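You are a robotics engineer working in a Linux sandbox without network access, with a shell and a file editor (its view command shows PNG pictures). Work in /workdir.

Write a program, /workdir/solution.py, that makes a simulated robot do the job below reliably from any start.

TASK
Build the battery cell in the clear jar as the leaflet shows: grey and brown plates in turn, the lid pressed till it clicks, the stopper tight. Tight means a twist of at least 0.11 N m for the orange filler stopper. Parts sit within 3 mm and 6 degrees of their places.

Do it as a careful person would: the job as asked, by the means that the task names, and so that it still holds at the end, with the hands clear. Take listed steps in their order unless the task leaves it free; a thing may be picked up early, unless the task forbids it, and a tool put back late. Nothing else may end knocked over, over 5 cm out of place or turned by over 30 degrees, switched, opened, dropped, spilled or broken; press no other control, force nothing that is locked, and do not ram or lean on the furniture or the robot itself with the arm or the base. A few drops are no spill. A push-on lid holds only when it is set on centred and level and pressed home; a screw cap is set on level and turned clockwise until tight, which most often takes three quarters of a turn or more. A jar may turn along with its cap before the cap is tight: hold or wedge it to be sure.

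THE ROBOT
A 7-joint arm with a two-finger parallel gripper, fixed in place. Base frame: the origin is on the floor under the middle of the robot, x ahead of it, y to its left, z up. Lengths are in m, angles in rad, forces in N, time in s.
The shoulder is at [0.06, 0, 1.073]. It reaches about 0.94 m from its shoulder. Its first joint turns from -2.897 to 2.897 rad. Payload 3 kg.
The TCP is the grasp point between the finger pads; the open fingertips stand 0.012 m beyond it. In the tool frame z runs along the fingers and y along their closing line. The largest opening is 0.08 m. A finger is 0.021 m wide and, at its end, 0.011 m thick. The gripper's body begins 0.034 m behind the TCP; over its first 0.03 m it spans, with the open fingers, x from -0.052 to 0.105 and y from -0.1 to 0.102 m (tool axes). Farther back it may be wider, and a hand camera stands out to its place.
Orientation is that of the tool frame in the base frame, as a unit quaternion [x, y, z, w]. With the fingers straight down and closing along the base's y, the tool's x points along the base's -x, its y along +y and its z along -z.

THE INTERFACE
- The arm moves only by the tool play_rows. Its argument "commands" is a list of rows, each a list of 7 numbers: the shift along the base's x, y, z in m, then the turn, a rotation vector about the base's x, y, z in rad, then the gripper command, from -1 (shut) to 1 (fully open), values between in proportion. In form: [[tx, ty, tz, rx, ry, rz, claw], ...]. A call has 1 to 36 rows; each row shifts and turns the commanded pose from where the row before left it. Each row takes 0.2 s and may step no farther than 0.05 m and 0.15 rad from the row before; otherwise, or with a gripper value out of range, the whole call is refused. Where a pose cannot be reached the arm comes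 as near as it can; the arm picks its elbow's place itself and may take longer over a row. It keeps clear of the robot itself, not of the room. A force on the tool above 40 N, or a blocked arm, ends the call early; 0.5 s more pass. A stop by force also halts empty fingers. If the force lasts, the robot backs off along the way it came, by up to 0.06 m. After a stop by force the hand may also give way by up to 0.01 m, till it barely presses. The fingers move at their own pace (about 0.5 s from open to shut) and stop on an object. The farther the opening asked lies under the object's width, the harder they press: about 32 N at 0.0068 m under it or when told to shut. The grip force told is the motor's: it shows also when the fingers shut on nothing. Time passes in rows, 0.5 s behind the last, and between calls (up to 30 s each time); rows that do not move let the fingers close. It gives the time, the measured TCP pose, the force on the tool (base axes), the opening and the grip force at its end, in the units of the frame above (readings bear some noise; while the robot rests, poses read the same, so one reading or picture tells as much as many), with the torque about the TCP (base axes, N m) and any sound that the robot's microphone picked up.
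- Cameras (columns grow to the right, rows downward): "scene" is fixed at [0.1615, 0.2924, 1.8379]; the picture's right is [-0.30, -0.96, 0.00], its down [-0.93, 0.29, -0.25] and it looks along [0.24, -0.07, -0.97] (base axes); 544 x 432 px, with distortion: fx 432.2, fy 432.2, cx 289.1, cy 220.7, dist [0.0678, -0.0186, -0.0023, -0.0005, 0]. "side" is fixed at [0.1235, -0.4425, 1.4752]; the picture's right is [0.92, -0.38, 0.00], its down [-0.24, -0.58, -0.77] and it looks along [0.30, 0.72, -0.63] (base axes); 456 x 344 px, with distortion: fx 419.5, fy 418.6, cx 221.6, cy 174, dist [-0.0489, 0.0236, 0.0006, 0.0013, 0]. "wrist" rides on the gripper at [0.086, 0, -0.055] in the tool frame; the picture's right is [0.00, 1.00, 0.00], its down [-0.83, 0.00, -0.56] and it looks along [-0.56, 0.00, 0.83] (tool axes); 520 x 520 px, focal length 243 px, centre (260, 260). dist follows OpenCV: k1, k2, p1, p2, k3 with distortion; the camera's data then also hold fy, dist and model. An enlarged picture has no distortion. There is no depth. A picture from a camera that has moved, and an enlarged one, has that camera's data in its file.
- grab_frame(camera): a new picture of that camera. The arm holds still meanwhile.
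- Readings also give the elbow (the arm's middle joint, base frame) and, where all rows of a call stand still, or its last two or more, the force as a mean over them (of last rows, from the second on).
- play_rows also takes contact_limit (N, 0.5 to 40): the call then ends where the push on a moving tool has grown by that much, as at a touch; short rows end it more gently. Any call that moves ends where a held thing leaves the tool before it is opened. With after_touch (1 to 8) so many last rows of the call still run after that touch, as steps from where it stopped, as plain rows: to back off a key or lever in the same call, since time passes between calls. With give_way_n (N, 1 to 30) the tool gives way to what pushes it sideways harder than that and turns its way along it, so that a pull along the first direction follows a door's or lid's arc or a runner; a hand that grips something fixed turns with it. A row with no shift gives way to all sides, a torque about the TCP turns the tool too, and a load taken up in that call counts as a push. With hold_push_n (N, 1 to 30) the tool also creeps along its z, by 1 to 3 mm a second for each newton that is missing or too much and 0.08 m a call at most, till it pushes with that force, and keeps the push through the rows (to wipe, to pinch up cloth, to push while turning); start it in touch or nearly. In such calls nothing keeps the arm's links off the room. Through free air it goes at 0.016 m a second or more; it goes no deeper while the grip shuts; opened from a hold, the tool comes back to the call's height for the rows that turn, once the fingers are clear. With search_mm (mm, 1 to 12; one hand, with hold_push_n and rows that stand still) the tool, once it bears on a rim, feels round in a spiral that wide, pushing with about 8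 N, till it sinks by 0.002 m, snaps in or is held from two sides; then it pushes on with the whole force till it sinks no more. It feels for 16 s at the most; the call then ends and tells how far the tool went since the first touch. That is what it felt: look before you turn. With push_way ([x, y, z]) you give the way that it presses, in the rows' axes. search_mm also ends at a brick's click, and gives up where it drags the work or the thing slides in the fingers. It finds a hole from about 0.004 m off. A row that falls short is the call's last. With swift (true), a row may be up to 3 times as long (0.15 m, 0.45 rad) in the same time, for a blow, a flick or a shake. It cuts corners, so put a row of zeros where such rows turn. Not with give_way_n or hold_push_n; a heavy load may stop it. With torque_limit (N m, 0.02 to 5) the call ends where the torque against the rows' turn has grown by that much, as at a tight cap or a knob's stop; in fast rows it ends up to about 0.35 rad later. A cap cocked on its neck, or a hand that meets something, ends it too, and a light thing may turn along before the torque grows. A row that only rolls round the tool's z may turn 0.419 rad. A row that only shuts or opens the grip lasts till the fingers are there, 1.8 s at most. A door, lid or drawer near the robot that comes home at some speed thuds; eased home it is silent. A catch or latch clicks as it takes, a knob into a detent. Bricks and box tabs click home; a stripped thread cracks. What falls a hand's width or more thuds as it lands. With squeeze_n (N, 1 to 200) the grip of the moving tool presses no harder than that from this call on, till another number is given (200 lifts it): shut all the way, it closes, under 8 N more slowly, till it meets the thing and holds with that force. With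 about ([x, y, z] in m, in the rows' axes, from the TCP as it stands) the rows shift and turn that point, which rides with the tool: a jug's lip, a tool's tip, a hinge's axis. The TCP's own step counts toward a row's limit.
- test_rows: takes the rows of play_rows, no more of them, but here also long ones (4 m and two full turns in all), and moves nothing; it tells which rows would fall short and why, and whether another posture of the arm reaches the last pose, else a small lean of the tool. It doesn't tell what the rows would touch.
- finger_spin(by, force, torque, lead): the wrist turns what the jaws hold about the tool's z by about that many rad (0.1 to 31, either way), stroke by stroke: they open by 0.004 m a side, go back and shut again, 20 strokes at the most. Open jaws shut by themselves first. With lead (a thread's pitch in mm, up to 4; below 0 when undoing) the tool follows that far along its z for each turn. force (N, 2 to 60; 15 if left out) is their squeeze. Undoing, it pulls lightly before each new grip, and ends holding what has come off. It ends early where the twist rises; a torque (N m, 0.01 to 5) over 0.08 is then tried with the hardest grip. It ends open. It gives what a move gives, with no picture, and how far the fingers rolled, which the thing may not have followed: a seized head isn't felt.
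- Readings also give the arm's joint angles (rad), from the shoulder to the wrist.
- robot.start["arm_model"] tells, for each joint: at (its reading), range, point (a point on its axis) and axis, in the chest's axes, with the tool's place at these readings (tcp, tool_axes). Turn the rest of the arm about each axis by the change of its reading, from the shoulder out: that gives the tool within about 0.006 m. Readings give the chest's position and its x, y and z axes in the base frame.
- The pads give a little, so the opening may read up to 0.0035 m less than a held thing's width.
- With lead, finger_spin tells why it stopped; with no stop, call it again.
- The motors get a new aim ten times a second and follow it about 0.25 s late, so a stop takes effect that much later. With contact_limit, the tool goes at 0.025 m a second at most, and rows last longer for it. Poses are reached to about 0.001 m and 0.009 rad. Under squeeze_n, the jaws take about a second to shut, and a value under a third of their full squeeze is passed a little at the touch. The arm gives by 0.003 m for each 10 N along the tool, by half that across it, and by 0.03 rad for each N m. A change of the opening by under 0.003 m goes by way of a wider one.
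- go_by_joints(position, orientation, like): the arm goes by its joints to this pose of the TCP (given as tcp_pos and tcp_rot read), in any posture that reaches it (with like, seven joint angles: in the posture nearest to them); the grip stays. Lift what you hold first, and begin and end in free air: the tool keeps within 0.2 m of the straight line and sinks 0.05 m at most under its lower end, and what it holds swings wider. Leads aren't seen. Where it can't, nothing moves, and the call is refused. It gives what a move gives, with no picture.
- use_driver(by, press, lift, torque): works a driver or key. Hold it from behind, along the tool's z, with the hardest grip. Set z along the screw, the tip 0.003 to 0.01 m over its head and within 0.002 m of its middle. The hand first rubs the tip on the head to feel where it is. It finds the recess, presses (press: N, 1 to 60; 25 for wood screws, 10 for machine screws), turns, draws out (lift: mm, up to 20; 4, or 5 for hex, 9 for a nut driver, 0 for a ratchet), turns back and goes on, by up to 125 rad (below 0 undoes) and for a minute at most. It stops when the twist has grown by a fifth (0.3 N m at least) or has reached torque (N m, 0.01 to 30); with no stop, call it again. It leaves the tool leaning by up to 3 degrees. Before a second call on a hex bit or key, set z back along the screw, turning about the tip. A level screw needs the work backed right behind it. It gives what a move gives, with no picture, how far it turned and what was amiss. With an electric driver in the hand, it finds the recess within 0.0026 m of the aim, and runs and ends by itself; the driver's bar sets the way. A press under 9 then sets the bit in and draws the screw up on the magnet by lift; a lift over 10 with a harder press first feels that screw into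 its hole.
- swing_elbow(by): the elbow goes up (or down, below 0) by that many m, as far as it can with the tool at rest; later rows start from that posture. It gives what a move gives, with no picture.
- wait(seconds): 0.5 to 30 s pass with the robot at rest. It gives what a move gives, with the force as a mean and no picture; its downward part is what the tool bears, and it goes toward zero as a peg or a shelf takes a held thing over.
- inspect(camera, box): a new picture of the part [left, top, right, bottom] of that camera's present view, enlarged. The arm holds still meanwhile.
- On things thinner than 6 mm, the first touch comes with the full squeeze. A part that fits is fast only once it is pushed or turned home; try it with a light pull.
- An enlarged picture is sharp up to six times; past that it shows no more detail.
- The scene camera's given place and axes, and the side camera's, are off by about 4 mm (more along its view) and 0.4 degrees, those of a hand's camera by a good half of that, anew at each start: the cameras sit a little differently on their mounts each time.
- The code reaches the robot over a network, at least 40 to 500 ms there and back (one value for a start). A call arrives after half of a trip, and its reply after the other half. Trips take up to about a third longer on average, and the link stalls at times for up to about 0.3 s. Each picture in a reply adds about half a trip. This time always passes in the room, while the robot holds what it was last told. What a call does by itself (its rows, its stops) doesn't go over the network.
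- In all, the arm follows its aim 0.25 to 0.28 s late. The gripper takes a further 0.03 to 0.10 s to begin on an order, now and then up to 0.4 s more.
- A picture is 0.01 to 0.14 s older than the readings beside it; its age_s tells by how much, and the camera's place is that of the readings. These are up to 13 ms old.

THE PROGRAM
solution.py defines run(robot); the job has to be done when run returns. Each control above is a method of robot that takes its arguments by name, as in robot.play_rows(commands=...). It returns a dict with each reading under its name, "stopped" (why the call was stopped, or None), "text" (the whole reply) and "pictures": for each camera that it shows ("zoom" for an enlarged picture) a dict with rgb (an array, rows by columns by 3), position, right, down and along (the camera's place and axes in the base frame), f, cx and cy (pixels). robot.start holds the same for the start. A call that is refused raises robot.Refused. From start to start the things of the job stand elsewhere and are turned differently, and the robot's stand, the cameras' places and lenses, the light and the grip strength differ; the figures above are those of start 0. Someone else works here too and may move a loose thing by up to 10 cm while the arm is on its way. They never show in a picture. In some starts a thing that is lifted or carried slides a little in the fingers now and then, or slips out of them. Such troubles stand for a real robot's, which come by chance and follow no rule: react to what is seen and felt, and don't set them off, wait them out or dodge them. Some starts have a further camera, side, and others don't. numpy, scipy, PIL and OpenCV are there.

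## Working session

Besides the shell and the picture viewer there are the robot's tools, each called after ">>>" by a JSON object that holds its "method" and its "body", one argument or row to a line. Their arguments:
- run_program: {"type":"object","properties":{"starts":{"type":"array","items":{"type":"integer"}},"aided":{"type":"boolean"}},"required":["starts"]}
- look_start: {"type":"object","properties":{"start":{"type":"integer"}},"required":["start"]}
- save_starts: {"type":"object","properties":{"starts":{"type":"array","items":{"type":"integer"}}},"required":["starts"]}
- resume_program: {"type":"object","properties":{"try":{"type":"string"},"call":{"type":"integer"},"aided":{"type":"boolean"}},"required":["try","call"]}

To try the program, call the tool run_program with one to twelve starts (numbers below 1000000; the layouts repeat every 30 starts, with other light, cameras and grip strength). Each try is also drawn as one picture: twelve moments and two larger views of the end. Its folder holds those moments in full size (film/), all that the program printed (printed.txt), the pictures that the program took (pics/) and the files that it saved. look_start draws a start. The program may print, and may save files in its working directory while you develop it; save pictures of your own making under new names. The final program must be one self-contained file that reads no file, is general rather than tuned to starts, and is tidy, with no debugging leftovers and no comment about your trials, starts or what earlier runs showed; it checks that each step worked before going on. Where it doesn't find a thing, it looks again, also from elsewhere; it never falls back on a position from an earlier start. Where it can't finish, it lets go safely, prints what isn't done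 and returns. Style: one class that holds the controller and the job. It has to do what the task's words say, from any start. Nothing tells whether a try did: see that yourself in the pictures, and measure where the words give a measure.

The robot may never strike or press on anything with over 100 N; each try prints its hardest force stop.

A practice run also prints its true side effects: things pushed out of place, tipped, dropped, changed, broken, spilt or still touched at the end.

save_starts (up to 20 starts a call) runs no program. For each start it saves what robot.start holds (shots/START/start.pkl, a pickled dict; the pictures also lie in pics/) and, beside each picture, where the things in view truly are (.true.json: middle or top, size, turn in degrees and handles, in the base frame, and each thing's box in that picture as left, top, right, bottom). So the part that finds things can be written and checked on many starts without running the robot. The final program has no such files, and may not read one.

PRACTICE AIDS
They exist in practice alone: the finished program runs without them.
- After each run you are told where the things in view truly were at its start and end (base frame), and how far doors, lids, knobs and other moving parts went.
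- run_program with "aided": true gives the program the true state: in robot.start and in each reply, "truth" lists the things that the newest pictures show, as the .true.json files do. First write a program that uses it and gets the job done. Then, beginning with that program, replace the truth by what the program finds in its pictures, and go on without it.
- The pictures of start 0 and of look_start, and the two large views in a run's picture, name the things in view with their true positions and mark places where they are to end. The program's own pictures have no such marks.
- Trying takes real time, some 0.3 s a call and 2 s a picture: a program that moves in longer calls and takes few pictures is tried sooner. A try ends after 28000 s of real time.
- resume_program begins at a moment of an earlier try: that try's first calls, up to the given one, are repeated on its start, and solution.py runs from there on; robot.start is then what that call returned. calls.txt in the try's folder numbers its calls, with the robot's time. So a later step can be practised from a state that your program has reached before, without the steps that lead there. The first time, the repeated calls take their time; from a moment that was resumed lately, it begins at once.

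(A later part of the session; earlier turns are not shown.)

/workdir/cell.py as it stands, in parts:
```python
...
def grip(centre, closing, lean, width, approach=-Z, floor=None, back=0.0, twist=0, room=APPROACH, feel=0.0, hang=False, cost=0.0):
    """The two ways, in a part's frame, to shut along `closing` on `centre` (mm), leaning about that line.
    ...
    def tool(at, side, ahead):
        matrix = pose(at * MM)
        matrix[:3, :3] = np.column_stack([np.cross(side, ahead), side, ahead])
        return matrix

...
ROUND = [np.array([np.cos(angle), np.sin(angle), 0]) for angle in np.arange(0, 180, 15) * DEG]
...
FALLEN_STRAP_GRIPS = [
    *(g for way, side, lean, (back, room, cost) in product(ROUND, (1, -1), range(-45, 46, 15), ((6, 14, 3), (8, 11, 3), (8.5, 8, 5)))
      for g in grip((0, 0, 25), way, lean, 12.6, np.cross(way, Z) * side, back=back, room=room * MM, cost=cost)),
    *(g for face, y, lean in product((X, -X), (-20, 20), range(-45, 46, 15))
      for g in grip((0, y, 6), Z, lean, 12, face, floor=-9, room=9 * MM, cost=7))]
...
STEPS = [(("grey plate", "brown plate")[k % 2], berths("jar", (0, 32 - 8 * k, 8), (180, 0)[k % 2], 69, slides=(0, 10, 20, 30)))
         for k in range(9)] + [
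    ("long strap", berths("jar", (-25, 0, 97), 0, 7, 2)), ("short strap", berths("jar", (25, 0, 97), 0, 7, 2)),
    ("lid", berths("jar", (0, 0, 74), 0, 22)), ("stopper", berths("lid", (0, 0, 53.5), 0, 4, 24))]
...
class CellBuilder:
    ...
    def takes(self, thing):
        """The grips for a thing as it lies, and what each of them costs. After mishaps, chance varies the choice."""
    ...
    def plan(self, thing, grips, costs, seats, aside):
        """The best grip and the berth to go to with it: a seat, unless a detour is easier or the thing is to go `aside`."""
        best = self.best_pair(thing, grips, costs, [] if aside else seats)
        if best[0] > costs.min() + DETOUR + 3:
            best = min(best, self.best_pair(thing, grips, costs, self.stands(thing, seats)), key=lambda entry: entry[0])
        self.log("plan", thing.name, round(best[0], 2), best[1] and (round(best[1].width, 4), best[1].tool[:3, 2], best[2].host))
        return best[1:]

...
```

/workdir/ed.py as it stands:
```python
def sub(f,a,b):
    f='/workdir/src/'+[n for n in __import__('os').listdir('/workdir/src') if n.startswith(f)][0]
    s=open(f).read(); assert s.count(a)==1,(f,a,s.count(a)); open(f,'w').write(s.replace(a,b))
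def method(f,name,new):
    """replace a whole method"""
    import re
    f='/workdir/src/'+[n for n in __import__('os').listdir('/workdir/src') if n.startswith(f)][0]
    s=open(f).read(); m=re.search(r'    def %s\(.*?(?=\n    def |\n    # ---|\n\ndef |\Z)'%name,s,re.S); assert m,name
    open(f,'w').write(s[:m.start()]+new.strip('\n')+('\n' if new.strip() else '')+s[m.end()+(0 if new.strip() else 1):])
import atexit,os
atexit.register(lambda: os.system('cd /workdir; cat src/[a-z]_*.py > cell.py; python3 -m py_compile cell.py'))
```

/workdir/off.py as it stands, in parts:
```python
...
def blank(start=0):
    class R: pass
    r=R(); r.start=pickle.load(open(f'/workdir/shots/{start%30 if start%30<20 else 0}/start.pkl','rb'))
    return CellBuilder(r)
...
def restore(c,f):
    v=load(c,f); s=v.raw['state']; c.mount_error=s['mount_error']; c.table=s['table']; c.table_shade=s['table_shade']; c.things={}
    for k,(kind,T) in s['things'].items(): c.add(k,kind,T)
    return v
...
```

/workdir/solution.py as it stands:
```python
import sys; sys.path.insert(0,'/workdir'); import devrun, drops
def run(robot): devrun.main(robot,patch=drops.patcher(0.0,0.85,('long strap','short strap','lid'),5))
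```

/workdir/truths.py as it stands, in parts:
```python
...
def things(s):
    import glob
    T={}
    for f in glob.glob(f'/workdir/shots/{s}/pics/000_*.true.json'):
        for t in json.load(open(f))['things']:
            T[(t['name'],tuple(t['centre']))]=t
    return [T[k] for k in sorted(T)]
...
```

View /tmp/a.png

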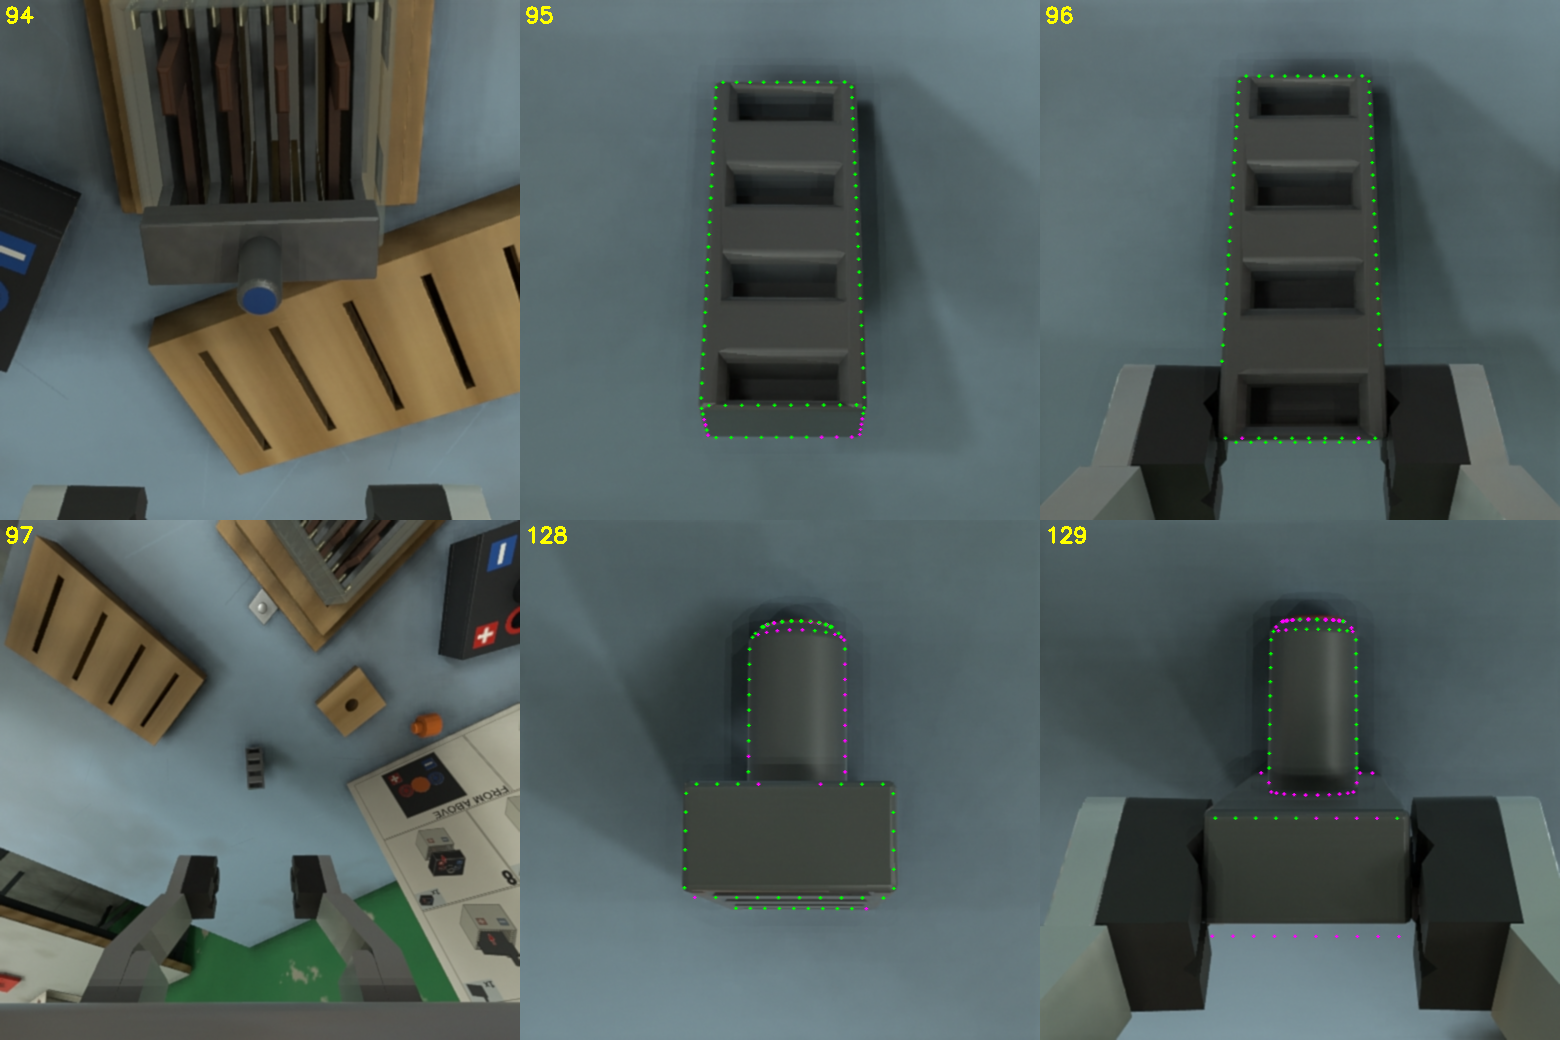

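```bash
cd /workdir; cat > /tmp/e.py <<'E'
from ed import *
sub('b','''product(ROUND, (1, -1), range(-45, 46, 15), ((6, 14, 3), (8, 11, 3), (8.5, 8, 5)))
      for g in grip((0, 0, 25), way, lean, 12.6,''','''product(ROUND, (1, -1), range(0, 46, 15), ((6, 14, 3), (8, 11, 3), (8.5, 8, 5)))
      for g in grip((0, 0, 25), way, side * lean, 12.6,''')
E
python3 - < /tmp/e.py; cat > /tmp/t.py <<'E'
from off import *
c=blank(187); v=restore(c,'runs/042_start187/v97.pkl')
v=restore(c,'runs/042_start187/v96.pkl')
t=c.things['short strap']; print(t.pose)
print(np.array([g.tool[2,2] for g in FALLEN_STRAP_GRIPS if g.width>.0125]).max())
c.log=print
for th in c.things.values():
    if 'plate' in th.kind or th.kind=='long strap': th.done=True
g,co=c.takes(t)
o=np.argsort(co)[:8]
for k in o: print(round(co[k],1),g[k].width,g[k].tool[:3,1],g[k].tool[:3,2],g[k].tool[:3,3]*1000)
import time;t0=time.time()
print(c.plan(t,g,co,dict(STEPS)['short strap'],False),time.time()-t0)
E
python3 - < /tmp/t.py; cat fall.py
```

```text
[[-0.08  0.68  0.73  0.46]
 [ 1.    0.06  0.06  0.57]
 [ 0.    0.73 -0.68  0.77]
 [ 0.    0.    0.    1.  ]]
0.0
inf 0.022 [1. 0. 0.] [ 0.   -0.5  -0.87] [ 0.    0.   16.39]
inf 0.022 [-1. -0. -0.] [ 0.   -0.5  -0.87] [ 0.    0.   16.39]
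inf 0.022 [1. 0. 0.] [ 0.   -0.34 -0.94] [ 0.    0.   15.85]
inf 0.022 [-1. -0. -0.] [ 0.   -0.34 -0.94] [ 0.    0.   15.85]
inf 0.022 [1. 0. 0.] [ 0.   -0.17 -0.98] [ 0.    0.   14.88]
inf 0.022 [-1. -0. -0.] [ 0.   -0.17 -0.98] [ 0.    0.   14.88]
inf 0.022 [1. 0. 0.] [ 0.  0. -1.] [ 0.   0.  13.5]
inf 0.022 [-1. -0. -0.] [ 0.  0. -1.] [ 0.   0.  13.5]
plan short strap inf None
(None, None) 5.936622619628906e-05
"""fallen poses recorded in runs: feasibility of grips"""
from off import *
def fallen(pats):
    for f in sorted(sum([glob.glob(f'runs/{p}_start*/log.txt') for p in pats],[])):
        run=f.split('/')[1]; L=open(f).read().split('\n'); seen=[]
        for i,l in enumerate(L):
            m=re.match(r'\[(\d+)\|\d+\] plan (\w+ plate \d|\w+ strap|lid) ',l)
            if not m or not os.path.exists(f'runs/{run}/v{int(m[1])+1}.pkl'): continue
            st=pickle.load(open(f'runs/{run}/v{int(m[1])+1}.pkl','rb'))['state']; T=st['things'][m[2]][1]
            if T is None or st['held'] or T[2,2]>.99 or any(np.abs(T-U).max()<.1 and np.abs(T-U)[:3,3].max()<.01 for U in seen): continue
            seen.append(T)
            if place(T,SHAPES[st['things'][m[2]][0]].corners)[:,2].min()>st['table']-.006: yield run,int(m[1])+1,m[2]
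def describe(g):
    return f"w{g.width*1e3:.0f} c{(g.centre*1e3).round().astype(int).tolist()} a{g.take[:3,2].round(1).tolist()}{' hang' if g.hang else ''}"
def scene_at(run,n):
    c=blank(int(run.split('start')[1])); c.chart_table([restore(c,f"runs/{run}/v{k}.pkl") for k in (3,4,5)]); restore(c,f'runs/{run}/v{n}.pkl')
    c.work=c.bearing(c.things['jar'].pose[:3,3]); return c
if __name__=='__main__':
    for run,n,name in fallen(os.environ.get('RUNS','018 020 024 025 026').split()):
        c=scene_at(run,n); t=c.things[name]; grips,costs=c.takes(t); k=costs.argmin()
        print(run,n,name,(c.middle(t)*1e3).round(),'up',t.pose[2,:3].round(2),np.isfinite(costs).sum(),round(costs[k],1),describe(grips[k]) if np.isfinite(costs[k]) else '',flush=True)
```

```bash
cd /workdir; cp solution.py inject_wrapper.py; cp dev.py solution.py; cat solution.py; cat src/[a-z]_*.py > cell.py; cat build.py
```

```text
import sys; sys.path.insert(0,'/workdir'); import devrun
def run(robot): devrun.main(robot)
"""src -> final.py (standalone, no logging)"""
import glob,re
s=''.join(open(f).read() for f in sorted(glob.glob('/workdir/src/[a-z]_*.py')))
s=s.replace('    def log(self, *words):\n        pass\n\n','')
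s=''.join(l for l in s.splitlines(True) if not l.lstrip().startswith('self.log('))
assert 'self.log' not in s
compile(s,'final','exec'); open('/workdir/final.py','w').write(s); print(len(s.splitlines()),'lines, longest',max(map(len,s.splitlines())))
```

>>> {"method": "run_program", "body": {
  "starts": [214,215,216,217,218,219,223,224,225,227,228,229]
}}

```text
start 214: the program ran to its end; ended at 682 s after 302 calls; force stops 0; side effects: none; picture: runs/043_start214/film.png
truly, at the start (base frame, m): grey negative plate middle [0.44, 0.471, 0.794], turned -91.0 degrees; grey negative plate middle [0.48, 0.47, 0.794], turned -91.0 degrees; grey negative plate middle [0.52, 0.469, 0.794], turned -91.0 degrees; grey negative plate middle [0.559, 0.468, 0.794], turned -91.0 degrees; grey negative plate middle [0.599, 0.467, 0.794], turned -91.0 degrees; long post strap middle [0.71, 0.469, 0.758], turned 74.0 degrees; brown positive plate middle [0.521, -0.019, 0.794], turned -88.0 degrees; brown positive plate middle [0.561, -0.018, 0.794], turned -88.0 degrees; brown positive plate middle [0.601, -0.016, 0.794], turned -88.0 degrees; brown positive plate middle [0.641, -0.015, 0.794], turned -88.0 degrees; short post strap middle [0.367, 0.091, 0.758], turned 15.0 degrees; black cell lid middle [0.702, 0.282, 0.767], turned -127.0 degrees; orange filler stopper middle [0.461, 0.155, 0.754], turned 65.0 degrees; clear cell jar middle [0.51, 0.25, 0.792], turned -90.0 degrees; grey plate board middle [0.52, 0.469, 0.753], turned -91.0 degrees
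truly, at the end (base frame, m): grey negative plate middle [0.542, 0.25, 0.808], turned -91.0 degrees; grey negative plate middle [0.526, 0.251, 0.808], turned -91.0 degrees; grey negative plate middle [0.51, 0.25, 0.808], turned -91.0 degrees; grey negative plate middle [0.494, 0.251, 0.808], turned -91.0 degrees; grey negative plate middle [0.478, 0.251, 0.808], turned -91.0 degrees; long post strap middle [0.511, 0.276, 0.867], turned 88.0 degrees; brown positive plate middle [0.534, 0.25, 0.808], turned -91.0 degrees; brown positive plate middle [0.518, 0.251, 0.808], turned -91.0 degrees; brown positive plate middle [0.502, 0.251, 0.808], turned -91.0 degrees; brown positive plate middle [0.486, 0.251, 0.808], turned -91.0 degrees; short post strap middle [0.51, 0.226, 0.867], turned 89.0 degrees; black cell lid middle [0.51, 0.25, 0.854], turned -91.0 degrees; orange filler stopper middle [0.51, 0.25, 0.887], turned 40.0 degrees; clear cell jar middle [0.51, 0.25, 0.792], turned -91.0 degrees

start 215: the program ran to its end; ended at 723 s after 303 calls; force stops 0; side effects: none; picture: runs/043_start215/film.png
truly, at the start (base frame, m): grey negative plate middle [0.38, 0.384, 0.794], turned -82.0 degrees; grey negative plate middle [0.419, 0.39, 0.794], turned -82.0 degrees; grey negative plate middle [0.459, 0.396, 0.794], turned -82.0 degrees; grey negative plate middle [0.499, 0.401, 0.794], turned -82.0 degrees; grey negative plate middle [0.538, 0.407, 0.794], turned -82.0 degrees; long post strap middle [0.46, 0.53, 0.758], turned 96.0 degrees; brown positive plate middle [0.388, -0.046, 0.794], turned -56.0 degrees; brown positive plate middle [0.421, -0.024, 0.794], turned -56.0 degrees; brown positive plate middle [0.455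, -0.002, 0.794], turned -56.0 degrees; brown positive plate middle [0.488, 0.02, 0.794], turned -56.0 degrees; short post strap middle [0.364, -0.239, 0.758], turned 142.0 degrees; black cell lid middle [0.633, -0.018, 0.767], turned -113.0 degrees; orange filler stopper middle [0.678, 0.219, 0.754], turned 171.0 degrees; clear cell jar middle [0.46, 0.2, 0.792], turned -90.0 degrees; brown plate board middle [0.438, -0.013, 0.753], turned -56.0 degrees; vent rest middle [0.605, 0.12, 0.748], turned -90.0 degrees
truly, at the end (base frame, m): grey negative plate middle [0.491, 0.199, 0.808], turned -90.0 degrees; grey negative plate middle [0.475, 0.199, 0.808], turned -90.0 degrees; grey negative plate middle [0.459, 0.2, 0.808], turned -90.0 degrees; grey negative plate middle [0.444, 0.2, 0.808], turned -90.0 degrees; grey negative plate middle [0.428, 0.2, 0.808], turned -90.0 degrees; long post strap middle [0.46, 0.224, 0.867], turned 89.0 degrees; brown positive plate middle [0.484, 0.2, 0.808], turned -90.0 degrees; brown positive plate middle [0.468, 0.2, 0.808], turned -90.0 degrees; brown positive plate middle [0.452, 0.2, 0.808], turned -90.0 degrees; brown positive plate middle [0.436, 0.2, 0.808], turned -91.0 degrees; short post strap middle [0.46, 0.175, 0.867], turned -90.0 degrees; black cell lid middle [0.46, 0.2, 0.854], turned -90.0 degrees; orange filler stopper middle [0.46, 0.2, 0.887], turned -163.0 degrees; clear cell jar middle [0.46, 0.2, 0.792], turned -90.0 degrees; vent rest middle [0.605, 0.12, 0.748], turned -90.0 degrees; brown plate board middle [0.438, -0.013, 0.753], turned -56.0 degrees

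start 216: the program ran to its end; ended at 587 s after 275 calls; force stops 0; side effects: none; picture: runs/043_start216/film.png
truly, at the start (base frame, m): grey negative plate middle [-0.016, 0.672, 0.794], turned -58.0 degrees; grey negative plate middle [0.018, 0.693, 0.794], turned -58.0 degrees; grey negative plate middle [0.052, 0.714, 0.794], turned -58.0 degrees; grey negative plate middle [0.086, 0.735, 0.794], turned -58.0 degrees; grey negative plate middle [0.12, 0.757, 0.794], turned -58.0 degrees; long post strap middle [0.133, 0.613, 0.758], turned -66.0 degrees; brown positive plate middle [0.262, 0.351, 0.794], turned -79.0 degrees; brown positive plate middle [0.301, 0.359, 0.794], turned -79.0 degrees; brown positive plate middle [0.34, 0.367, 0.794], turned -79.0 degrees; brown positive plate middle [0.38, 0.374, 0.794], turned -79.0 degrees; short post strap middle [0.562, 0.451, 0.758], turned 143.0 degrees; black cell lid middle [0.286, 0.742, 0.767], turned -137.0 degrees; orange filler stopper middle [0.09, 0.549, 0.754], turned -147.0 degrees; clear cell jar middle [0.255, 0.537, 0.792], turned -45.0 degrees; brown plate board middle [0.321, 0.363, 0.753], turned -79.0 degrees; vent rest middle [0.414, 0.583, 0.748], turned -45.0 degrees
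truly, at the end (base frame, m): grey negative plate middle [0.278, 0.559, 0.808], turned -45.0 degrees; grey negative plate middle [0.267, 0.548, 0.808], turned -45.0 degrees; grey negative plate middle [0.255, 0.537, 0.808], turned -45.0 degrees; grey negative plate middle [0.244, 0.525, 0.808], turned -45.0 degrees; grey negative plate middle [0.233, 0.514, 0.808], turned -45.0 degrees; long post strap middle [0.237, 0.555, 0.867], turned 135.0 degrees; brown positive plate middle [0.272, 0.554, 0.808], turned -45.0 degrees; brown positive plate middle [0.26, 0.543, 0.808], turned -45.0 degrees; brown positive plate middle [0.249, 0.532, 0.808], turned -45.0 degrees; brown positive plate middle [0.238, 0.52, 0.808], turned -45.0 degrees; short post strap middle [0.273, 0.52, 0.867], turned 135.0 degrees; black cell lid middle [0.255, 0.537, 0.854], turned -46.0 degrees; orange filler stopper middle [0.255, 0.537, 0.887], turned -150.0 degrees; clear cell jar middle [0.255, 0.537, 0.792], turned -45.0 degrees; brown plate board middle [0.321, 0.363, 0.753], turned -79.0 degrees

start 217: the program ran to its end; ended at 634 s after 300 calls; force stops 0; side effects: none; picture: runs/043_start217/film.png
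truly, at the start (base frame, m): grey negative plate middle [0.039, 0.645, 0.794], turned -23.0 degrees; grey negative plate middle [0.055, 0.682, 0.794], turned -23.0 degrees; grey negative plate middle [0.07, 0.718, 0.794], turned -23.0 degrees; grey negative plate middle [0.086, 0.755, 0.794], turned -23.0 degrees; grey negative plate middle [0.102, 0.792, 0.794], turned -23.0 degrees; long post strap middle [-0.095, 0.785, 0.758], turned 147.0 degrees; brown positive plate middle [0.286, 0.373, 0.794], turned -43.0 degrees; brown positive plate middle [0.313, 0.402, 0.794], turned -43.0 degrees; brown positive plate middle [0.341, 0.431, 0.794], turned -43.0 degrees; brown positive plate middle [0.368, 0.46, 0.794], turned -43.0 degrees; short post strap middle [0.568, 0.573, 0.758], turned 98.0 degrees; black cell lid middle [0.268, 0.813, 0.767], turned 16.0 degrees; orange filler stopper middle [0.464, 0.638, 0.754], turned -10.0 degrees; brown plate board middle [0.327, 0.417, 0.753], turned -43.0 degrees; clear cell jar middle [0.219, 0.643, 0.792], turned -45.0 degrees; vent rest middle [0.378, 0.689, 0.748], turned -45.0 degrees
truly, at the end (base frame, m): grey negative plate middle [0.242, 0.666, 0.808], turned -45.0 degrees; grey negative plate middle [0.231, 0.655, 0.808], turned -46.0 degrees; grey negative plate middle [0.22, 0.644, 0.808], turned -45.0 degrees; grey negative plate middle [0.208, 0.633, 0.808], turned -45.0 degrees; grey negative plate middle [0.196, 0.621, 0.808], turned -45.0 degrees; long post strap middle [0.202, 0.661, 0.867], turned 134.0 degrees; brown positive plate middle [0.236, 0.661, 0.808], turned -46.0 degrees; brown positive plate middle [0.225, 0.649, 0.808], turned -45.0 degrees; brown positive plate middle [0.213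, 0.638, 0.808], turned -45.0 degrees; brown positive plate middle [0.202, 0.627, 0.808], turned -45.0 degrees; short post strap middle [0.237, 0.626, 0.867], turned 134.0 degrees; black cell lid middle [0.219, 0.643, 0.854], turned -46.0 degrees; orange filler stopper middle [0.219, 0.643, 0.887], turned 28.0 degrees; brown plate board middle [0.327, 0.417, 0.753], turned -43.0 degrees; clear cell jar middle [0.219, 0.643, 0.792], turned -45.0 degrees

start 218: the program ran to its end; ended at 710 s after 277 calls; force stops 0; side effects: none; picture: runs/043_start218/film.png
truly, at the start (base frame, m): grey negative plate middle [0.026, 0.557, 0.794], turned -50.0 degrees; grey negative plate middle [0.057, 0.583, 0.794], turned -50.0 degrees; grey negative plate middle [0.088, 0.609, 0.794], turned -50.0 degrees; grey negative plate middle [0.118, 0.634, 0.794], turned -50.0 degrees; grey negative plate middle [0.149, 0.66, 0.794], turned -50.0 degrees; long post strap middle [0.117, 0.451, 0.758], turned -44.0 degrees; brown positive plate middle [0.385, 0.222, 0.794], turned -20.0 degrees; brown positive plate middle [0.399, 0.259, 0.794], turned -20.0 degrees; brown positive plate middle [0.413, 0.297, 0.794], turned -20.0 degrees; brown positive plate middle [0.427, 0.334, 0.794], turned -20.0 degrees; short post strap middle [0.58, 0.222, 0.758], turned 172.0 degrees; black cell lid middle [0.321, 0.629, 0.767], turned -40.0 degrees; orange filler stopper middle [0.589, 0.36, 0.754], turned -45.0 degrees; grey plate board middle [0.088, 0.609, 0.753], turned -50.0 degrees; clear cell jar middle [0.29, 0.431, 0.792], turned -45.0 degrees
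truly, at the end (base frame, m): grey negative plate middle [0.312, 0.454, 0.808], turned -45.0 degrees; grey negative plate middle [0.301, 0.442, 0.808], turned -45.0 degrees; grey negative plate middle [0.29, 0.431, 0.808], turned -45.0 degrees; grey negative plate middle [0.279, 0.42, 0.808], turned -45.0 degrees; grey negative plate middle [0.268, 0.408, 0.808], turned -45.0 degrees; long post strap middle [0.272, 0.448, 0.867], turned -46.0 degrees; brown positive plate middle [0.307, 0.447, 0.808], turned -45.0 degrees; brown positive plate middle [0.296, 0.436, 0.808], turned -45.0 degrees; brown positive plate middle [0.284, 0.425, 0.808], turned -45.0 degrees; brown positive plate middle [0.273, 0.413, 0.808], turned -45.0 degrees; short post strap middle [0.308, 0.412, 0.867], turned -45.0 degrees; black cell lid middle [0.29, 0.43, 0.854], turned -45.0 degrees; orange filler stopper middle [0.29, 0.43, 0.887], turned 36.0 degrees; clear cell jar middle [0.29, 0.431, 0.792], turned -45.0 degrees; brown plate board middle [0.406, 0.278, 0.753], turned -20.0 degrees

start 219: the program ran to its end; ended at 624 s after 296 calls; force stops 0; side effects: none; picture: runs/043_start219/film.png
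truly, at the start (base frame, m): grey negative plate middle [0.148, 0.707, 0.794], turned -35.0 degrees; grey negative plate middle [0.171, 0.74, 0.794], turned -35.0 degrees; grey negative plate middle [0.194, 0.773, 0.794], turned -35.0 degrees; grey negative plate middle [0.217, 0.806, 0.794], turned -35.0 degrees; grey negative plate middle [0.24, 0.838, 0.794], turned -35.0 degrees; long post strap middle [0.36, 0.636, 0.758], turned -152.0 degrees; brown positive plate middle [0.414, 0.269, 0.794], turned -14.0 degrees; brown positive plate middle [0.424, 0.308, 0.794], turned -14.0 degrees; brown positive plate middle [0.433, 0.347, 0.794], turned -14.0 degrees; brown positive plate middle [0.443, 0.386, 0.794], turned -14.0 degrees; short post strap middle [0.594, 0.477, 0.758], turned 118.0 degrees; black cell lid middle [0.442, 0.697, 0.767], turned 125.0 degrees; orange filler stopper middle [0.181, 0.571, 0.754], turned -4.0 degrees; brown plate board middle [0.428, 0.327, 0.753], turned -14.0 degrees; clear cell jar middle [0.325, 0.537, 0.792], turned -45.0 degrees; vent rest middle [0.484, 0.583, 0.748], turned -45.0 degrees
truly, at the end (base frame, m): grey negative plate middle [0.348, 0.56, 0.808], turned -45.0 degrees; grey negative plate middle [0.337, 0.548, 0.808], turned -45.0 degrees; grey negative plate middle [0.326, 0.537, 0.808], turned -45.0 degrees; grey negative plate middle [0.314, 0.526, 0.808], turned -45.0 degrees; grey negative plate middle [0.303, 0.515, 0.808], turned -45.0 degrees; long post strap middle [0.308, 0.555, 0.867], turned 135.0 degrees; brown positive plate middle [0.343, 0.554, 0.808], turned -45.0 degrees; brown positive plate middle [0.331, 0.543, 0.808], turned -45.0 degrees; brown positive plate middle [0.32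, 0.532, 0.808], turned -45.0 degrees; brown positive plate middle [0.309, 0.52, 0.808], turned -45.0 degrees; short post strap middle [0.343, 0.52, 0.867], turned 135.0 degrees; black cell lid middle [0.325, 0.537, 0.854], turned -45.0 degrees; orange filler stopper middle [0.325, 0.537, 0.887], turned -8.0 degrees; clear cell jar middle [0.326, 0.537, 0.792], turned -45.0 degrees; brown plate board middle [0.428, 0.327, 0.753], turned -14.0 degrees

start 223: the program ran to its end; ended at 522 s after 248 calls; force stops 0; side effects: none; picture: runs/043_start223/film.png
truly, at the start (base frame, m): grey negative plate middle [0.397, 0.517, 0.794], turned -87.0 degrees; grey negative plate middle [0.437, 0.519, 0.794], turned -87.0 degrees; grey negative plate middle [0.477, 0.521, 0.794], turned -87.0 degrees; grey negative plate middle [0.517, 0.523, 0.794], turned -87.0 degrees; grey negative plate middle [0.557, 0.525, 0.794], turned -87.0 degrees; long post strap middle [0.518, 0.63, 0.758], turned -66.0 degrees; brown positive plate middle [0.432, 0.026, 0.794], turned -93.0 degrees; brown positive plate middle [0.472, 0.023, 0.794], turned -93.0 degrees; brown positive plate middle [0.512, 0.021, 0.794], turned -93.0 degrees; brown positive plate middle [0.552, 0.019, 0.794], turned -93.0 degrees; short post strap middle [0.407, 0.181, 0.758], turned -149.0 degrees; black cell lid middle [0.666, 0.506, 0.767], turned 180.0 degrees; orange filler stopper middle [0.699, 0.079, 0.754], turned -94.0 degrees; grey plate board middle [0.477, 0.521, 0.753], turned -87.0 degrees; clear cell jar middle [0.51, 0.3, 0.792], turned -90.0 degrees
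truly, at the end (base frame, m): grey negative plate middle [0.541, 0.3, 0.808], turned -90.0 degrees; grey negative plate middle [0.526, 0.3, 0.808], turned -90.0 degrees; grey negative plate middle [0.51, 0.301, 0.808], turned -90.0 degrees; grey negative plate middle [0.494, 0.301, 0.808], turned -90.0 degrees; grey negative plate middle [0.478, 0.3, 0.808], turned -90.0 degrees; long post strap middle [0.509, 0.325, 0.867], turned -90.0 degrees; brown positive plate middle [0.534, 0.3, 0.808], turned -90.0 degrees; brown positive plate middle [0.518, 0.3, 0.808], turned -90.0 degrees; brown positive plate middle [0.502, 0.3, 0.808], turned -90.0 degrees; brown positive plate middle [0.486, 0.3, 0.808], turned -90.0 degrees; short post strap middle [0.51, 0.275, 0.867], turned -90.0 degrees; black cell lid middle [0.51, 0.3, 0.854], turned -90.0 degrees; orange filler stopper middle [0.51, 0.3, 0.887], turned -51.0 degrees; clear cell jar middle [0.51, 0.3, 0.792], turned -90.0 degrees

start 224: the program ran to its end; ended at 555 s after 264 calls; force stops 0; side effects: none; picture: runs/043_start224/film.png
truly, at the start (base frame, m): grey negative plate middle [0.076, 0.69, 0.794], turned -55.0 degrees; grey negative plate middle [0.109, 0.713, 0.794], turned -55.0 degrees; grey negative plate middle [0.142, 0.736, 0.794], turned -55.0 degrees; grey negative plate middle [0.175, 0.758, 0.794], turned -55.0 degrees; grey negative plate middle [0.208, 0.781, 0.794], turned -55.0 degrees; long post strap middle [-0.017, 0.826, 0.758], turned -35.0 degrees; brown positive plate middle [0.434, 0.27, 0.794], turned -58.0 degrees; brown positive plate middle [0.468, 0.291, 0.794], turned -58.0 degrees; brown positive plate middle [0.502, 0.312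, 0.794], turned -58.0 degrees; brown positive plate middle [0.536, 0.333, 0.794], turned -58.0 degrees; short post strap middle [0.518, 0.468, 0.758], turned -99.0 degrees; black cell lid middle [0.293, 0.683, 0.767], turned 37.0 degrees; orange filler stopper middle [0.142, 0.479, 0.754], turned -51.0 degrees; clear cell jar middle [0.29, 0.502, 0.792], turned -45.0 degrees; grey plate board middle [0.142, 0.736, 0.753], turned -55.0 degrees
truly, at the end (base frame, m): grey negative plate middle [0.312, 0.525, 0.808], turned -45.0 degrees; grey negative plate middle [0.301, 0.514, 0.808], turned -45.0 degrees; grey negative plate middle [0.29, 0.503, 0.808], turned -45.0 degrees; grey negative plate middle [0.278, 0.492, 0.808], turned -45.0 degrees; grey negative plate middle [0.267, 0.48, 0.808], turned -45.0 degrees; long post strap middle [0.272, 0.521, 0.867], turned -45.0 degrees; brown positive plate middle [0.307, 0.52, 0.808], turned -45.0 degrees; brown positive plate middle [0.295, 0.508, 0.808], turned -45.0 degrees; brown positive plate middle [0.285, 0.497, 0.808], turned -45.0 degrees; brown positive plate middle [0.273, 0.486, 0.808], turned -45.0 degrees; short post strap middle [0.307, 0.485, 0.867], turned -45.0 degrees; black cell lid middle [0.29, 0.503, 0.854], turned -45.0 degrees; orange filler stopper middle [0.29, 0.503, 0.887], turned -89.0 degrees; clear cell jar middle [0.29, 0.503, 0.792], turned -45.0 degrees

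start 225: the program ran to its end; ended at 663 s after 277 calls; force stops 0; side effects: none; picture: runs/043_start225/film.png
truly, at the start (base frame, m): grey negative plate middle [0.142, 0.73, 0.794], turned -53.0 degrees; grey negative plate middle [0.174, 0.753, 0.794], turned -53.0 degrees; grey negative plate middle [0.206, 0.777, 0.794], turned -53.0 degrees; grey negative plate middle [0.239, 0.801, 0.794], turned -53.0 degrees; grey negative plate middle [0.271, 0.825, 0.794], turned -53.0 degrees; long post strap middle [0.103, 0.6, 0.758], turned 49.0 degrees; brown positive plate middle [0.378, 0.33, 0.794], turned -21.0 degrees; brown positive plate middle [0.392, 0.368, 0.794], turned -21.0 degrees; brown positive plate middle [0.406, 0.405, 0.794], turned -21.0 degrees; brown positive plate middle [0.421, 0.442, 0.794], turned -21.0 degrees; short post strap middle [0.588, 0.388, 0.758], turned -97.0 degrees; black cell lid middle [0.384, 0.734, 0.767], turned 139.0 degrees; orange filler stopper middle [0.228, 0.513, 0.754], turned 42.0 degrees
truly, at the end (base frame, m): grey negative plate middle [0.314, 0.595, 0.808], turned -45.0 degrees; grey negative plate middle [0.302, 0.584, 0.808], turned -45.0 degrees; grey negative plate middle [0.291, 0.573, 0.808], turned -45.0 degrees; grey negative plate middle [0.28, 0.561, 0.808], turned -45.0 degrees; grey negative plate middle [0.268, 0.551, 0.808], turned -45.0 degrees; long post strap middle [0.273, 0.591, 0.867], turned -45.0 degrees; brown positive plate middle [0.308, 0.589, 0.808], turned -45.0 degrees; brown positive plate middle [0.296, 0.579, 0.808], turned -45.0 degrees; brown positive plate middle [0.285, 0.567, 0.808], turned -45.0 degrees; brown positive plate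 middle [0.273, 0.556, 0.808], turned -45.0 degrees; short post strap middle [0.308, 0.556, 0.867], turned -46.0 degrees; black cell lid middle [0.29, 0.573, 0.854], turned -45.0 degrees; orange filler stopper middle [0.291, 0.573, 0.887], turned 104.0 degrees; clear cell jar middle [0.29, 0.573, 0.792], turned -45.0 degrees; brown plate board middle [0.399, 0.386, 0.753], turned -21.0 degrees

start 227: the program ran to its end; ended at 535 s after 260 calls; force stops 0; side effects: none; picture: runs/043_start227/film.png
truly, at the start (base frame, m): grey negative plate middle [-0.012, 0.526, 0.794], turned -37.0 degrees; grey negative plate middle [0.012, 0.558, 0.794], turned -37.0 degrees; grey negative plate middle [0.036, 0.59, 0.794], turned -37.0 degrees; grey negative plate middle [0.06, 0.622, 0.794], turned -37.0 degrees; grey negative plate middle [0.084, 0.654, 0.794], turned -37.0 degrees; long post strap middle [0.257, 0.805, 0.758], turned -143.0 degrees; brown positive plate middle [0.314, 0.264, 0.794], turned -77.0 degrees; brown positive plate middle [0.353, 0.272, 0.794], turned -77.0 degrees; brown positive plate middle [0.392, 0.281, 0.794], turned -77.0 degrees; brown positive plate middle [0.431, 0.29, 0.794], turned -77.0 degrees; short post strap middle [0.528, 0.205, 0.758], turned 146.0 degrees; black cell lid middle [0.24, 0.659, 0.767], turned -82.0 degrees; orange filler stopper middle [0.52, 0.331, 0.754], turned -42.0 degrees; brown plate board middle [0.373, 0.277, 0.753], turned -77.0 degrees; clear cell jar middle [0.219, 0.502, 0.792], turned -45.0 degrees; vent rest middle [0.378, 0.548, 0.748], turned -45.0 degrees
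truly, at the end (base frame, m): grey negative plate middle [0.241, 0.525, 0.808], turned -45.0 degrees; grey negative plate middle [0.23, 0.514, 0.808], turned -45.0 degrees; grey negative plate middle [0.219, 0.502, 0.808], turned -45.0 degrees; grey negative plate middle [0.207, 0.491, 0.808], turned -45.0 degrees; grey negative plate middle [0.195, 0.48, 0.808], turned -45.0 degrees; long post strap middle [0.2, 0.52, 0.867], turned -45.0 degrees; brown positive plate middle [0.235, 0.52, 0.808], turned -45.0 degrees; brown positive plate middle [0.224, 0.508, 0.808], turned -45.0 degrees; brown positive plate middle [0.213, 0.497, 0.808], turned -45.0 degrees; brown positive plate middle [0.201, 0.486, 0.808], turned -45.0 degrees; short post strap middle [0.235, 0.484, 0.867], turned 135.0 degrees; black cell lid middle [0.219, 0.502, 0.853], turned -45.0 degrees; orange filler stopper middle [0.219, 0.502, 0.887], turned 11.0 degrees; clear cell jar middle [0.219, 0.502, 0.792], turned -45.0 degrees; brown plate board middle [0.372, 0.277, 0.753], turned -77.0 degrees

start 228: the program ran to its end; ended at 639 s after 297 calls; force stops 0; side effects: none; picture: runs/043_start228/film.png
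truly, at the start (base frame, m): grey negative plate middle [0.078, 0.729, 0.794], turned -36.0 degrees; grey negative plate middle [0.101, 0.761, 0.794], turned -36.0 degrees; grey negative plate middle [0.125, 0.794, 0.794], turned -36.0 degrees; grey negative plate middle [0.148, 0.826, 0.794], turned -36.0 degrees; grey negative plate middle [0.172, 0.858, 0.794], turned -36.0 degrees; long post strap middle [0.156, 0.516, 0.758], turned 39.0 degrees; brown positive plate middle [0.419, 0.395, 0.794], turned -38.0 degrees; brown positive plate middle [0.444, 0.427, 0.794], turned -38.0 degrees; brown positive plate middle [0.469, 0.458, 0.794], turned -38.0 degrees; brown positive plate middle [0.493, 0.49, 0.794], turned -38.0 degrees; short post strap middle [0.355, 0.343, 0.758], turned 159.0 degrees; black cell lid middle [0.286, 0.747, 0.767], turned 62.0 degrees; orange filler stopper middle [0.549, 0.582, 0.754], turned 34.0 degrees
truly, at the end (base frame, m): grey negative plate middle [0.277, 0.631, 0.808], turned -45.0 degrees; grey negative plate middle [0.266, 0.619, 0.808], turned -45.0 degrees; grey negative plate middle [0.255, 0.608, 0.808], turned -45.0 degrees; grey negative plate middle [0.244, 0.597, 0.808], turned -45.0 degrees; grey negative plate middle [0.232, 0.585, 0.808], turned -45.0 degrees; long post strap middle [0.237, 0.627, 0.867], turned 135.0 degrees; brown positive plate middle [0.272, 0.625, 0.808], turned -45.0 degrees; brown positive plate middle [0.26, 0.614, 0.808], turned -45.0 degrees; brown positive plate middle [0.249, 0.602, 0.808], turned -45.0 degrees; brown positive plate middle [0.238, 0.591, 0.808], turned -45.0 degrees; short post strap middle [0.273, 0.591, 0.867], turned 135.0 degrees; black cell lid middle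 [0.255, 0.608, 0.854], turned -45.0 degrees; orange filler stopper middle [0.256, 0.608, 0.887], turned 88.0 degrees; clear cell jar middle [0.255, 0.608, 0.792], turned -45.0 degrees

start 229: the program ran to its end; ended at 559 s after 272 calls; force stops 0; side effects: none; picture: runs/043_start229/film.png
truly, at the start (base frame, m): grey negative plate middle [0.064, 0.667, 0.794], turned -65.0 degrees; grey negative plate middle [0.101, 0.684, 0.794], turned -65.0 degrees; grey negative plate middle [0.137, 0.701, 0.794], turned -65.0 degrees; grey negative plate middle [0.173, 0.717, 0.794], turned -65.0 degrees; grey negative plate middle [0.209, 0.734, 0.794], turned -65.0 degrees; long post strap middle [-0.032, 0.614, 0.758], turned -52.0 degrees; brown positive plate middle [0.36, 0.263, 0.794], turned -38.0 degrees; brown positive plate middle [0.385, 0.295, 0.794], turned -38.0 degrees; brown positive plate middle [0.409, 0.326, 0.794], turned -38.0 degrees; brown positive plate middle [0.434, 0.357, 0.794], turned -38.0 degrees; short post strap middle [0.546, 0.515, 0.758], turned 6.0 degrees; black cell lid middle [0.358, 0.675, 0.767], turned -41.0 degrees; orange filler stopper middle [0.378, 0.583, 0.754], turned -48.0 degrees; clear cell jar middle [0.29, 0.502, 0.792], turned -45.0 degrees; brown plate board middle [0.397, 0.31, 0.753], turned -38.0 degrees; vent rest middle [0.449, 0.548, 0.748], turned -45.0 degrees
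truly, at the end (base frame, m): grey negative plate middle [0.312, 0.525, 0.808], turned -45.0 degrees; grey negative plate middle [0.301, 0.514, 0.808], turned -45.0 degrees; grey negative plate middle [0.29, 0.502, 0.808], turned -46.0 degrees; grey negative plate middle [0.278, 0.491, 0.808], turned -45.0 degrees; grey negative plate middle [0.267, 0.48, 0.808], turned -45.0 degrees; long post strap middle [0.272, 0.52, 0.867], turned -46.0 degrees; brown positive plate middle [0.306, 0.519, 0.808], turned -46.0 degrees; brown positive plate middle [0.295, 0.508, 0.808], turned -45.0 degrees; brown positive plate middle [0.283, 0.497, 0.808], turned -45.0 degrees; brown positive plate middle [0.272, 0.486, 0.808], turned -45.0 degrees; short post strap middle [0.307, 0.485, 0.867], turned -46.0 degrees; black cell lid middle [0.29, 0.501, 0.854], turned -45.0 degrees; orange filler stopper middle [0.289, 0.501, 0.887], turned -126.0 degrees; clear cell jar middle [0.29, 0.502, 0.792], turned -45.0 degrees; brown plate board middle [0.397, 0.31, 0.753], turned -38.0 degrees
```

```bash
cd /workdir; ./sm 043 | cut -c1-330; for d in runs/043_*; do echo $d $(grep -h "height\|built\|Giving" $d/log.txt | tr '\n' ' ' | cut -c1-160) $(tail -1 $d/log.txt); done; grep -h " spin " runs/043_start21[45]/log.txt | cut -c1-330
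```

```text
== 043_start214
the grey plate 5 slipped out of the fingers.;[84|509] HEARD snap;[93|606] STOPPED it has come off its thread and is still held;[93|606] spin it has come off its thread and is still held 7.383 [ 0.1  0.2  0.4  2.3 -0.1;[94|609] height 0.0498;[94|646] STOPPED it has come off its thread and is still held;[94|646] spin it has come o
== 043_start215
[69|436] STOPPED stopped in row 12: the held thing left the tool; the commanded pose is no;[69|436] HEARD thud;the short strap slipped out of the fingers.;[89|562] HEARD snap;[98|682] STOPPED it has come off its thread and is still held;[98|682] spin it has come off its thread and is still held 11.868 [ 0.2  0.   0.3  2.6 -0.;[9
== 043_start216
[76|441] HEARD snap;[85|549] STOPPED it has come off its thread and is still held;[85|549] spin it has come off its thread and is still held 12.078 [ 0.9  0.3  0.3  2.1 -0.;[86|552] height 0.0477;[86|578] spin rose 0.035 [ 0.6  0.4  0.6  2.1 -0.3  0.7 -1.4];[87|580] height 0.0479;The cell is built.;real 913 cpu 68 MB 290;
== 043_start217
[68|367] STOPPED stopped in row 8: the held thing left the tool; the commanded pose is now;[68|367] HEARD thud;the short strap slipped out of the fingers.;[87|473] HEARD snap;[96|553] STOPPED it has come off its thread and is still held;[96|553] spin it has come off its thread and is still held 6.807 [ 1.4  0.5 -0.1  1.7  0.1;[9
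== 043_start218
the long strap is not where it was.;[82|553] HEARD snap;[91|656] STOPPED it has come off its thread and is still held;[91|656] spin it has come off its thread and is still held 7.208 [ 0.6  0.1  0.4  2.4 -0.1;[92|659] height 0.0496;[92|701] spin rose 4.974 [ 0.6  0.1  0.4  2.4 -0.1  0.6 -0.3];[93|705] height 0.0474;The cell is b
== 043_start219
[75|442] HEARD snap;[84|515] STOPPED it has come off its thread and is still held;[84|515] spin it has come off its thread and is still held 3.84 [ 1.7  0.5 -0.6  2.   0.4 ;[85|518] height 0.0514;[85|544] STOPPED it has come off its thread and is still held;[85|544] spin it has come off its thread and is still held 3.84 [ 1.8  0
== 043_start223
[75|405] HEARD snap;[84|516] spin rose 11.729 [ 0.4  0.2  0.2  2.3 -0.1  0.7  0.7];[85|518] height 0.0477;The cell is built.;real 849 cpu 66 MB 289;
== 043_start224
[73|437] HEARD snap;[82|549] spin rose 12.078 [ 0.8  0.3  0.4  2.2 -0.1  0.7  0.4];[83|551] height 0.0476;The cell is built.;real 884 cpu 70 MB 290;
== 043_start225
[82|512] HEARD snap;[91|629] STOPPED it has come off its thread and is still held;[91|629] spin it has come off its thread and is still held 12.043 [ 0.9  0.4  0.3  1.9 -0.;[92|632] height 0.0474;[92|652] spin rose 0.017 [ 0.6  0.5  0.6  1.9 -0.4  0.8 -1.4];[93|655] height 0.0474;The cell is built.;real 963 cpu 78 MB 293;
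== 043_start227
[77|407] HEARD snap;[86|527] spin rose 12.793 [ 0.6  0.3  0.7  2.3 -0.3  0.7 -1.1];[87|529] height 0.0474;The cell is built.;real 887 cpu 71 MB 282;
== 043_start228
[79|478] HEARD snap;[88|548] STOPPED it has come off its thread and is still held;[88|548] spin it has come off its thread and is still held 1.047 [ 1.1  0.5  0.1  1.9 -0.1;[89|550] height 0.053;[89|568] STOPPED it has come off its thread and is still held;[89|568] spin it has come off its thread and is still held 1.047 [ 1.   0
== 043_start229
[76|412] HEARD snap;[85|491] STOPPED it has come off its thread and is still held;[85|491] spin it has come off its thread and is still held 1.047 [ 1.1  0.2  0.1  2.2 -0. ;[86|494] height 0.0531;[86|553] spin rose 11.606 [ 0.7  0.3  0.4  2.2 -0.2  0.7 -0.3];[87|556] height 0.0475;The cell is built.;real 889 cpu 85 MB 294;
runs/043_start214 [94|609] height 0.0498 [95|649] height 0.0475 [96|676] height 0.0475 The cell is built. real 997 cpu 84 MB 282
runs/043_start215 [99|685] height 0.0474 [100|716] height 0.0473 The cell is built. real 1053 cpu 89 MB 282
runs/043_start216 [86|552] height 0.0477 [87|580] height 0.0479 The cell is built. real 913 cpu 68 MB 290
runs/043_start217 [97|556] height 0.0499 [98|601] height 0.0473 [99|627] height 0.0474 The cell is built. real 972 cpu 89 MB 292
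runs/043_start218 [92|659] height 0.0496 [93|705] height 0.0474 The cell is built. real 1001 cpu 80 MB 303
runs/043_start219 [85|518] height 0.0514 [86|547] height 0.0492 [87|593] height 0.0473 [88|619] height 0.0468 The cell is built. real 959 cpu 70 MB 301
runs/043_start223 [85|518] height 0.0477 The cell is built. real 849 cpu 66 MB 289
runs/043_start224 [83|551] height 0.0476 The cell is built. real 884 cpu 70 MB 290
runs/043_start225 [92|632] height 0.0474 [93|655] height 0.0474 The cell is built. real 963 cpu 78 MB 293
runs/043_start227 [87|529] height 0.0474 The cell is built. real 887 cpu 71 MB 282
runs/043_start228 [89|550] height 0.053 [90|571] height 0.0525 [91|634] height 0.0477 The cell is built. real 952 cpu 68 MB 283
runs/043_start229 [86|494] height 0.0531 [87|556] height 0.0475 The cell is built. real 889 cpu 85 MB 294
[93|606] spin it has come off its thread and is still held 7.383 [ 0.1  0.2  0.4  2.3 -0.1  0.6 -0.4]
[94|646] spin it has come off its thread and is still held 5.131 [ 0.2  0.2  0.3  2.3 -0.1  0.6 -0.4]
[95|674] spin the twist at the wrist rose to the torque asked for 0.017 [ 0.1  0.2  0.4  2.3 -0.1  0.6 -1.5]
[98|682] spin it has come off its thread and is still held 11.868 [ 0.2  0.   0.3  2.6 -0.   0.6  0.4]
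[99|713] spin the twist at the wrist rose to the torque asked for 0.017 [ 0.3  0.   0.1  2.6  0.   0.6 -1.6]
```

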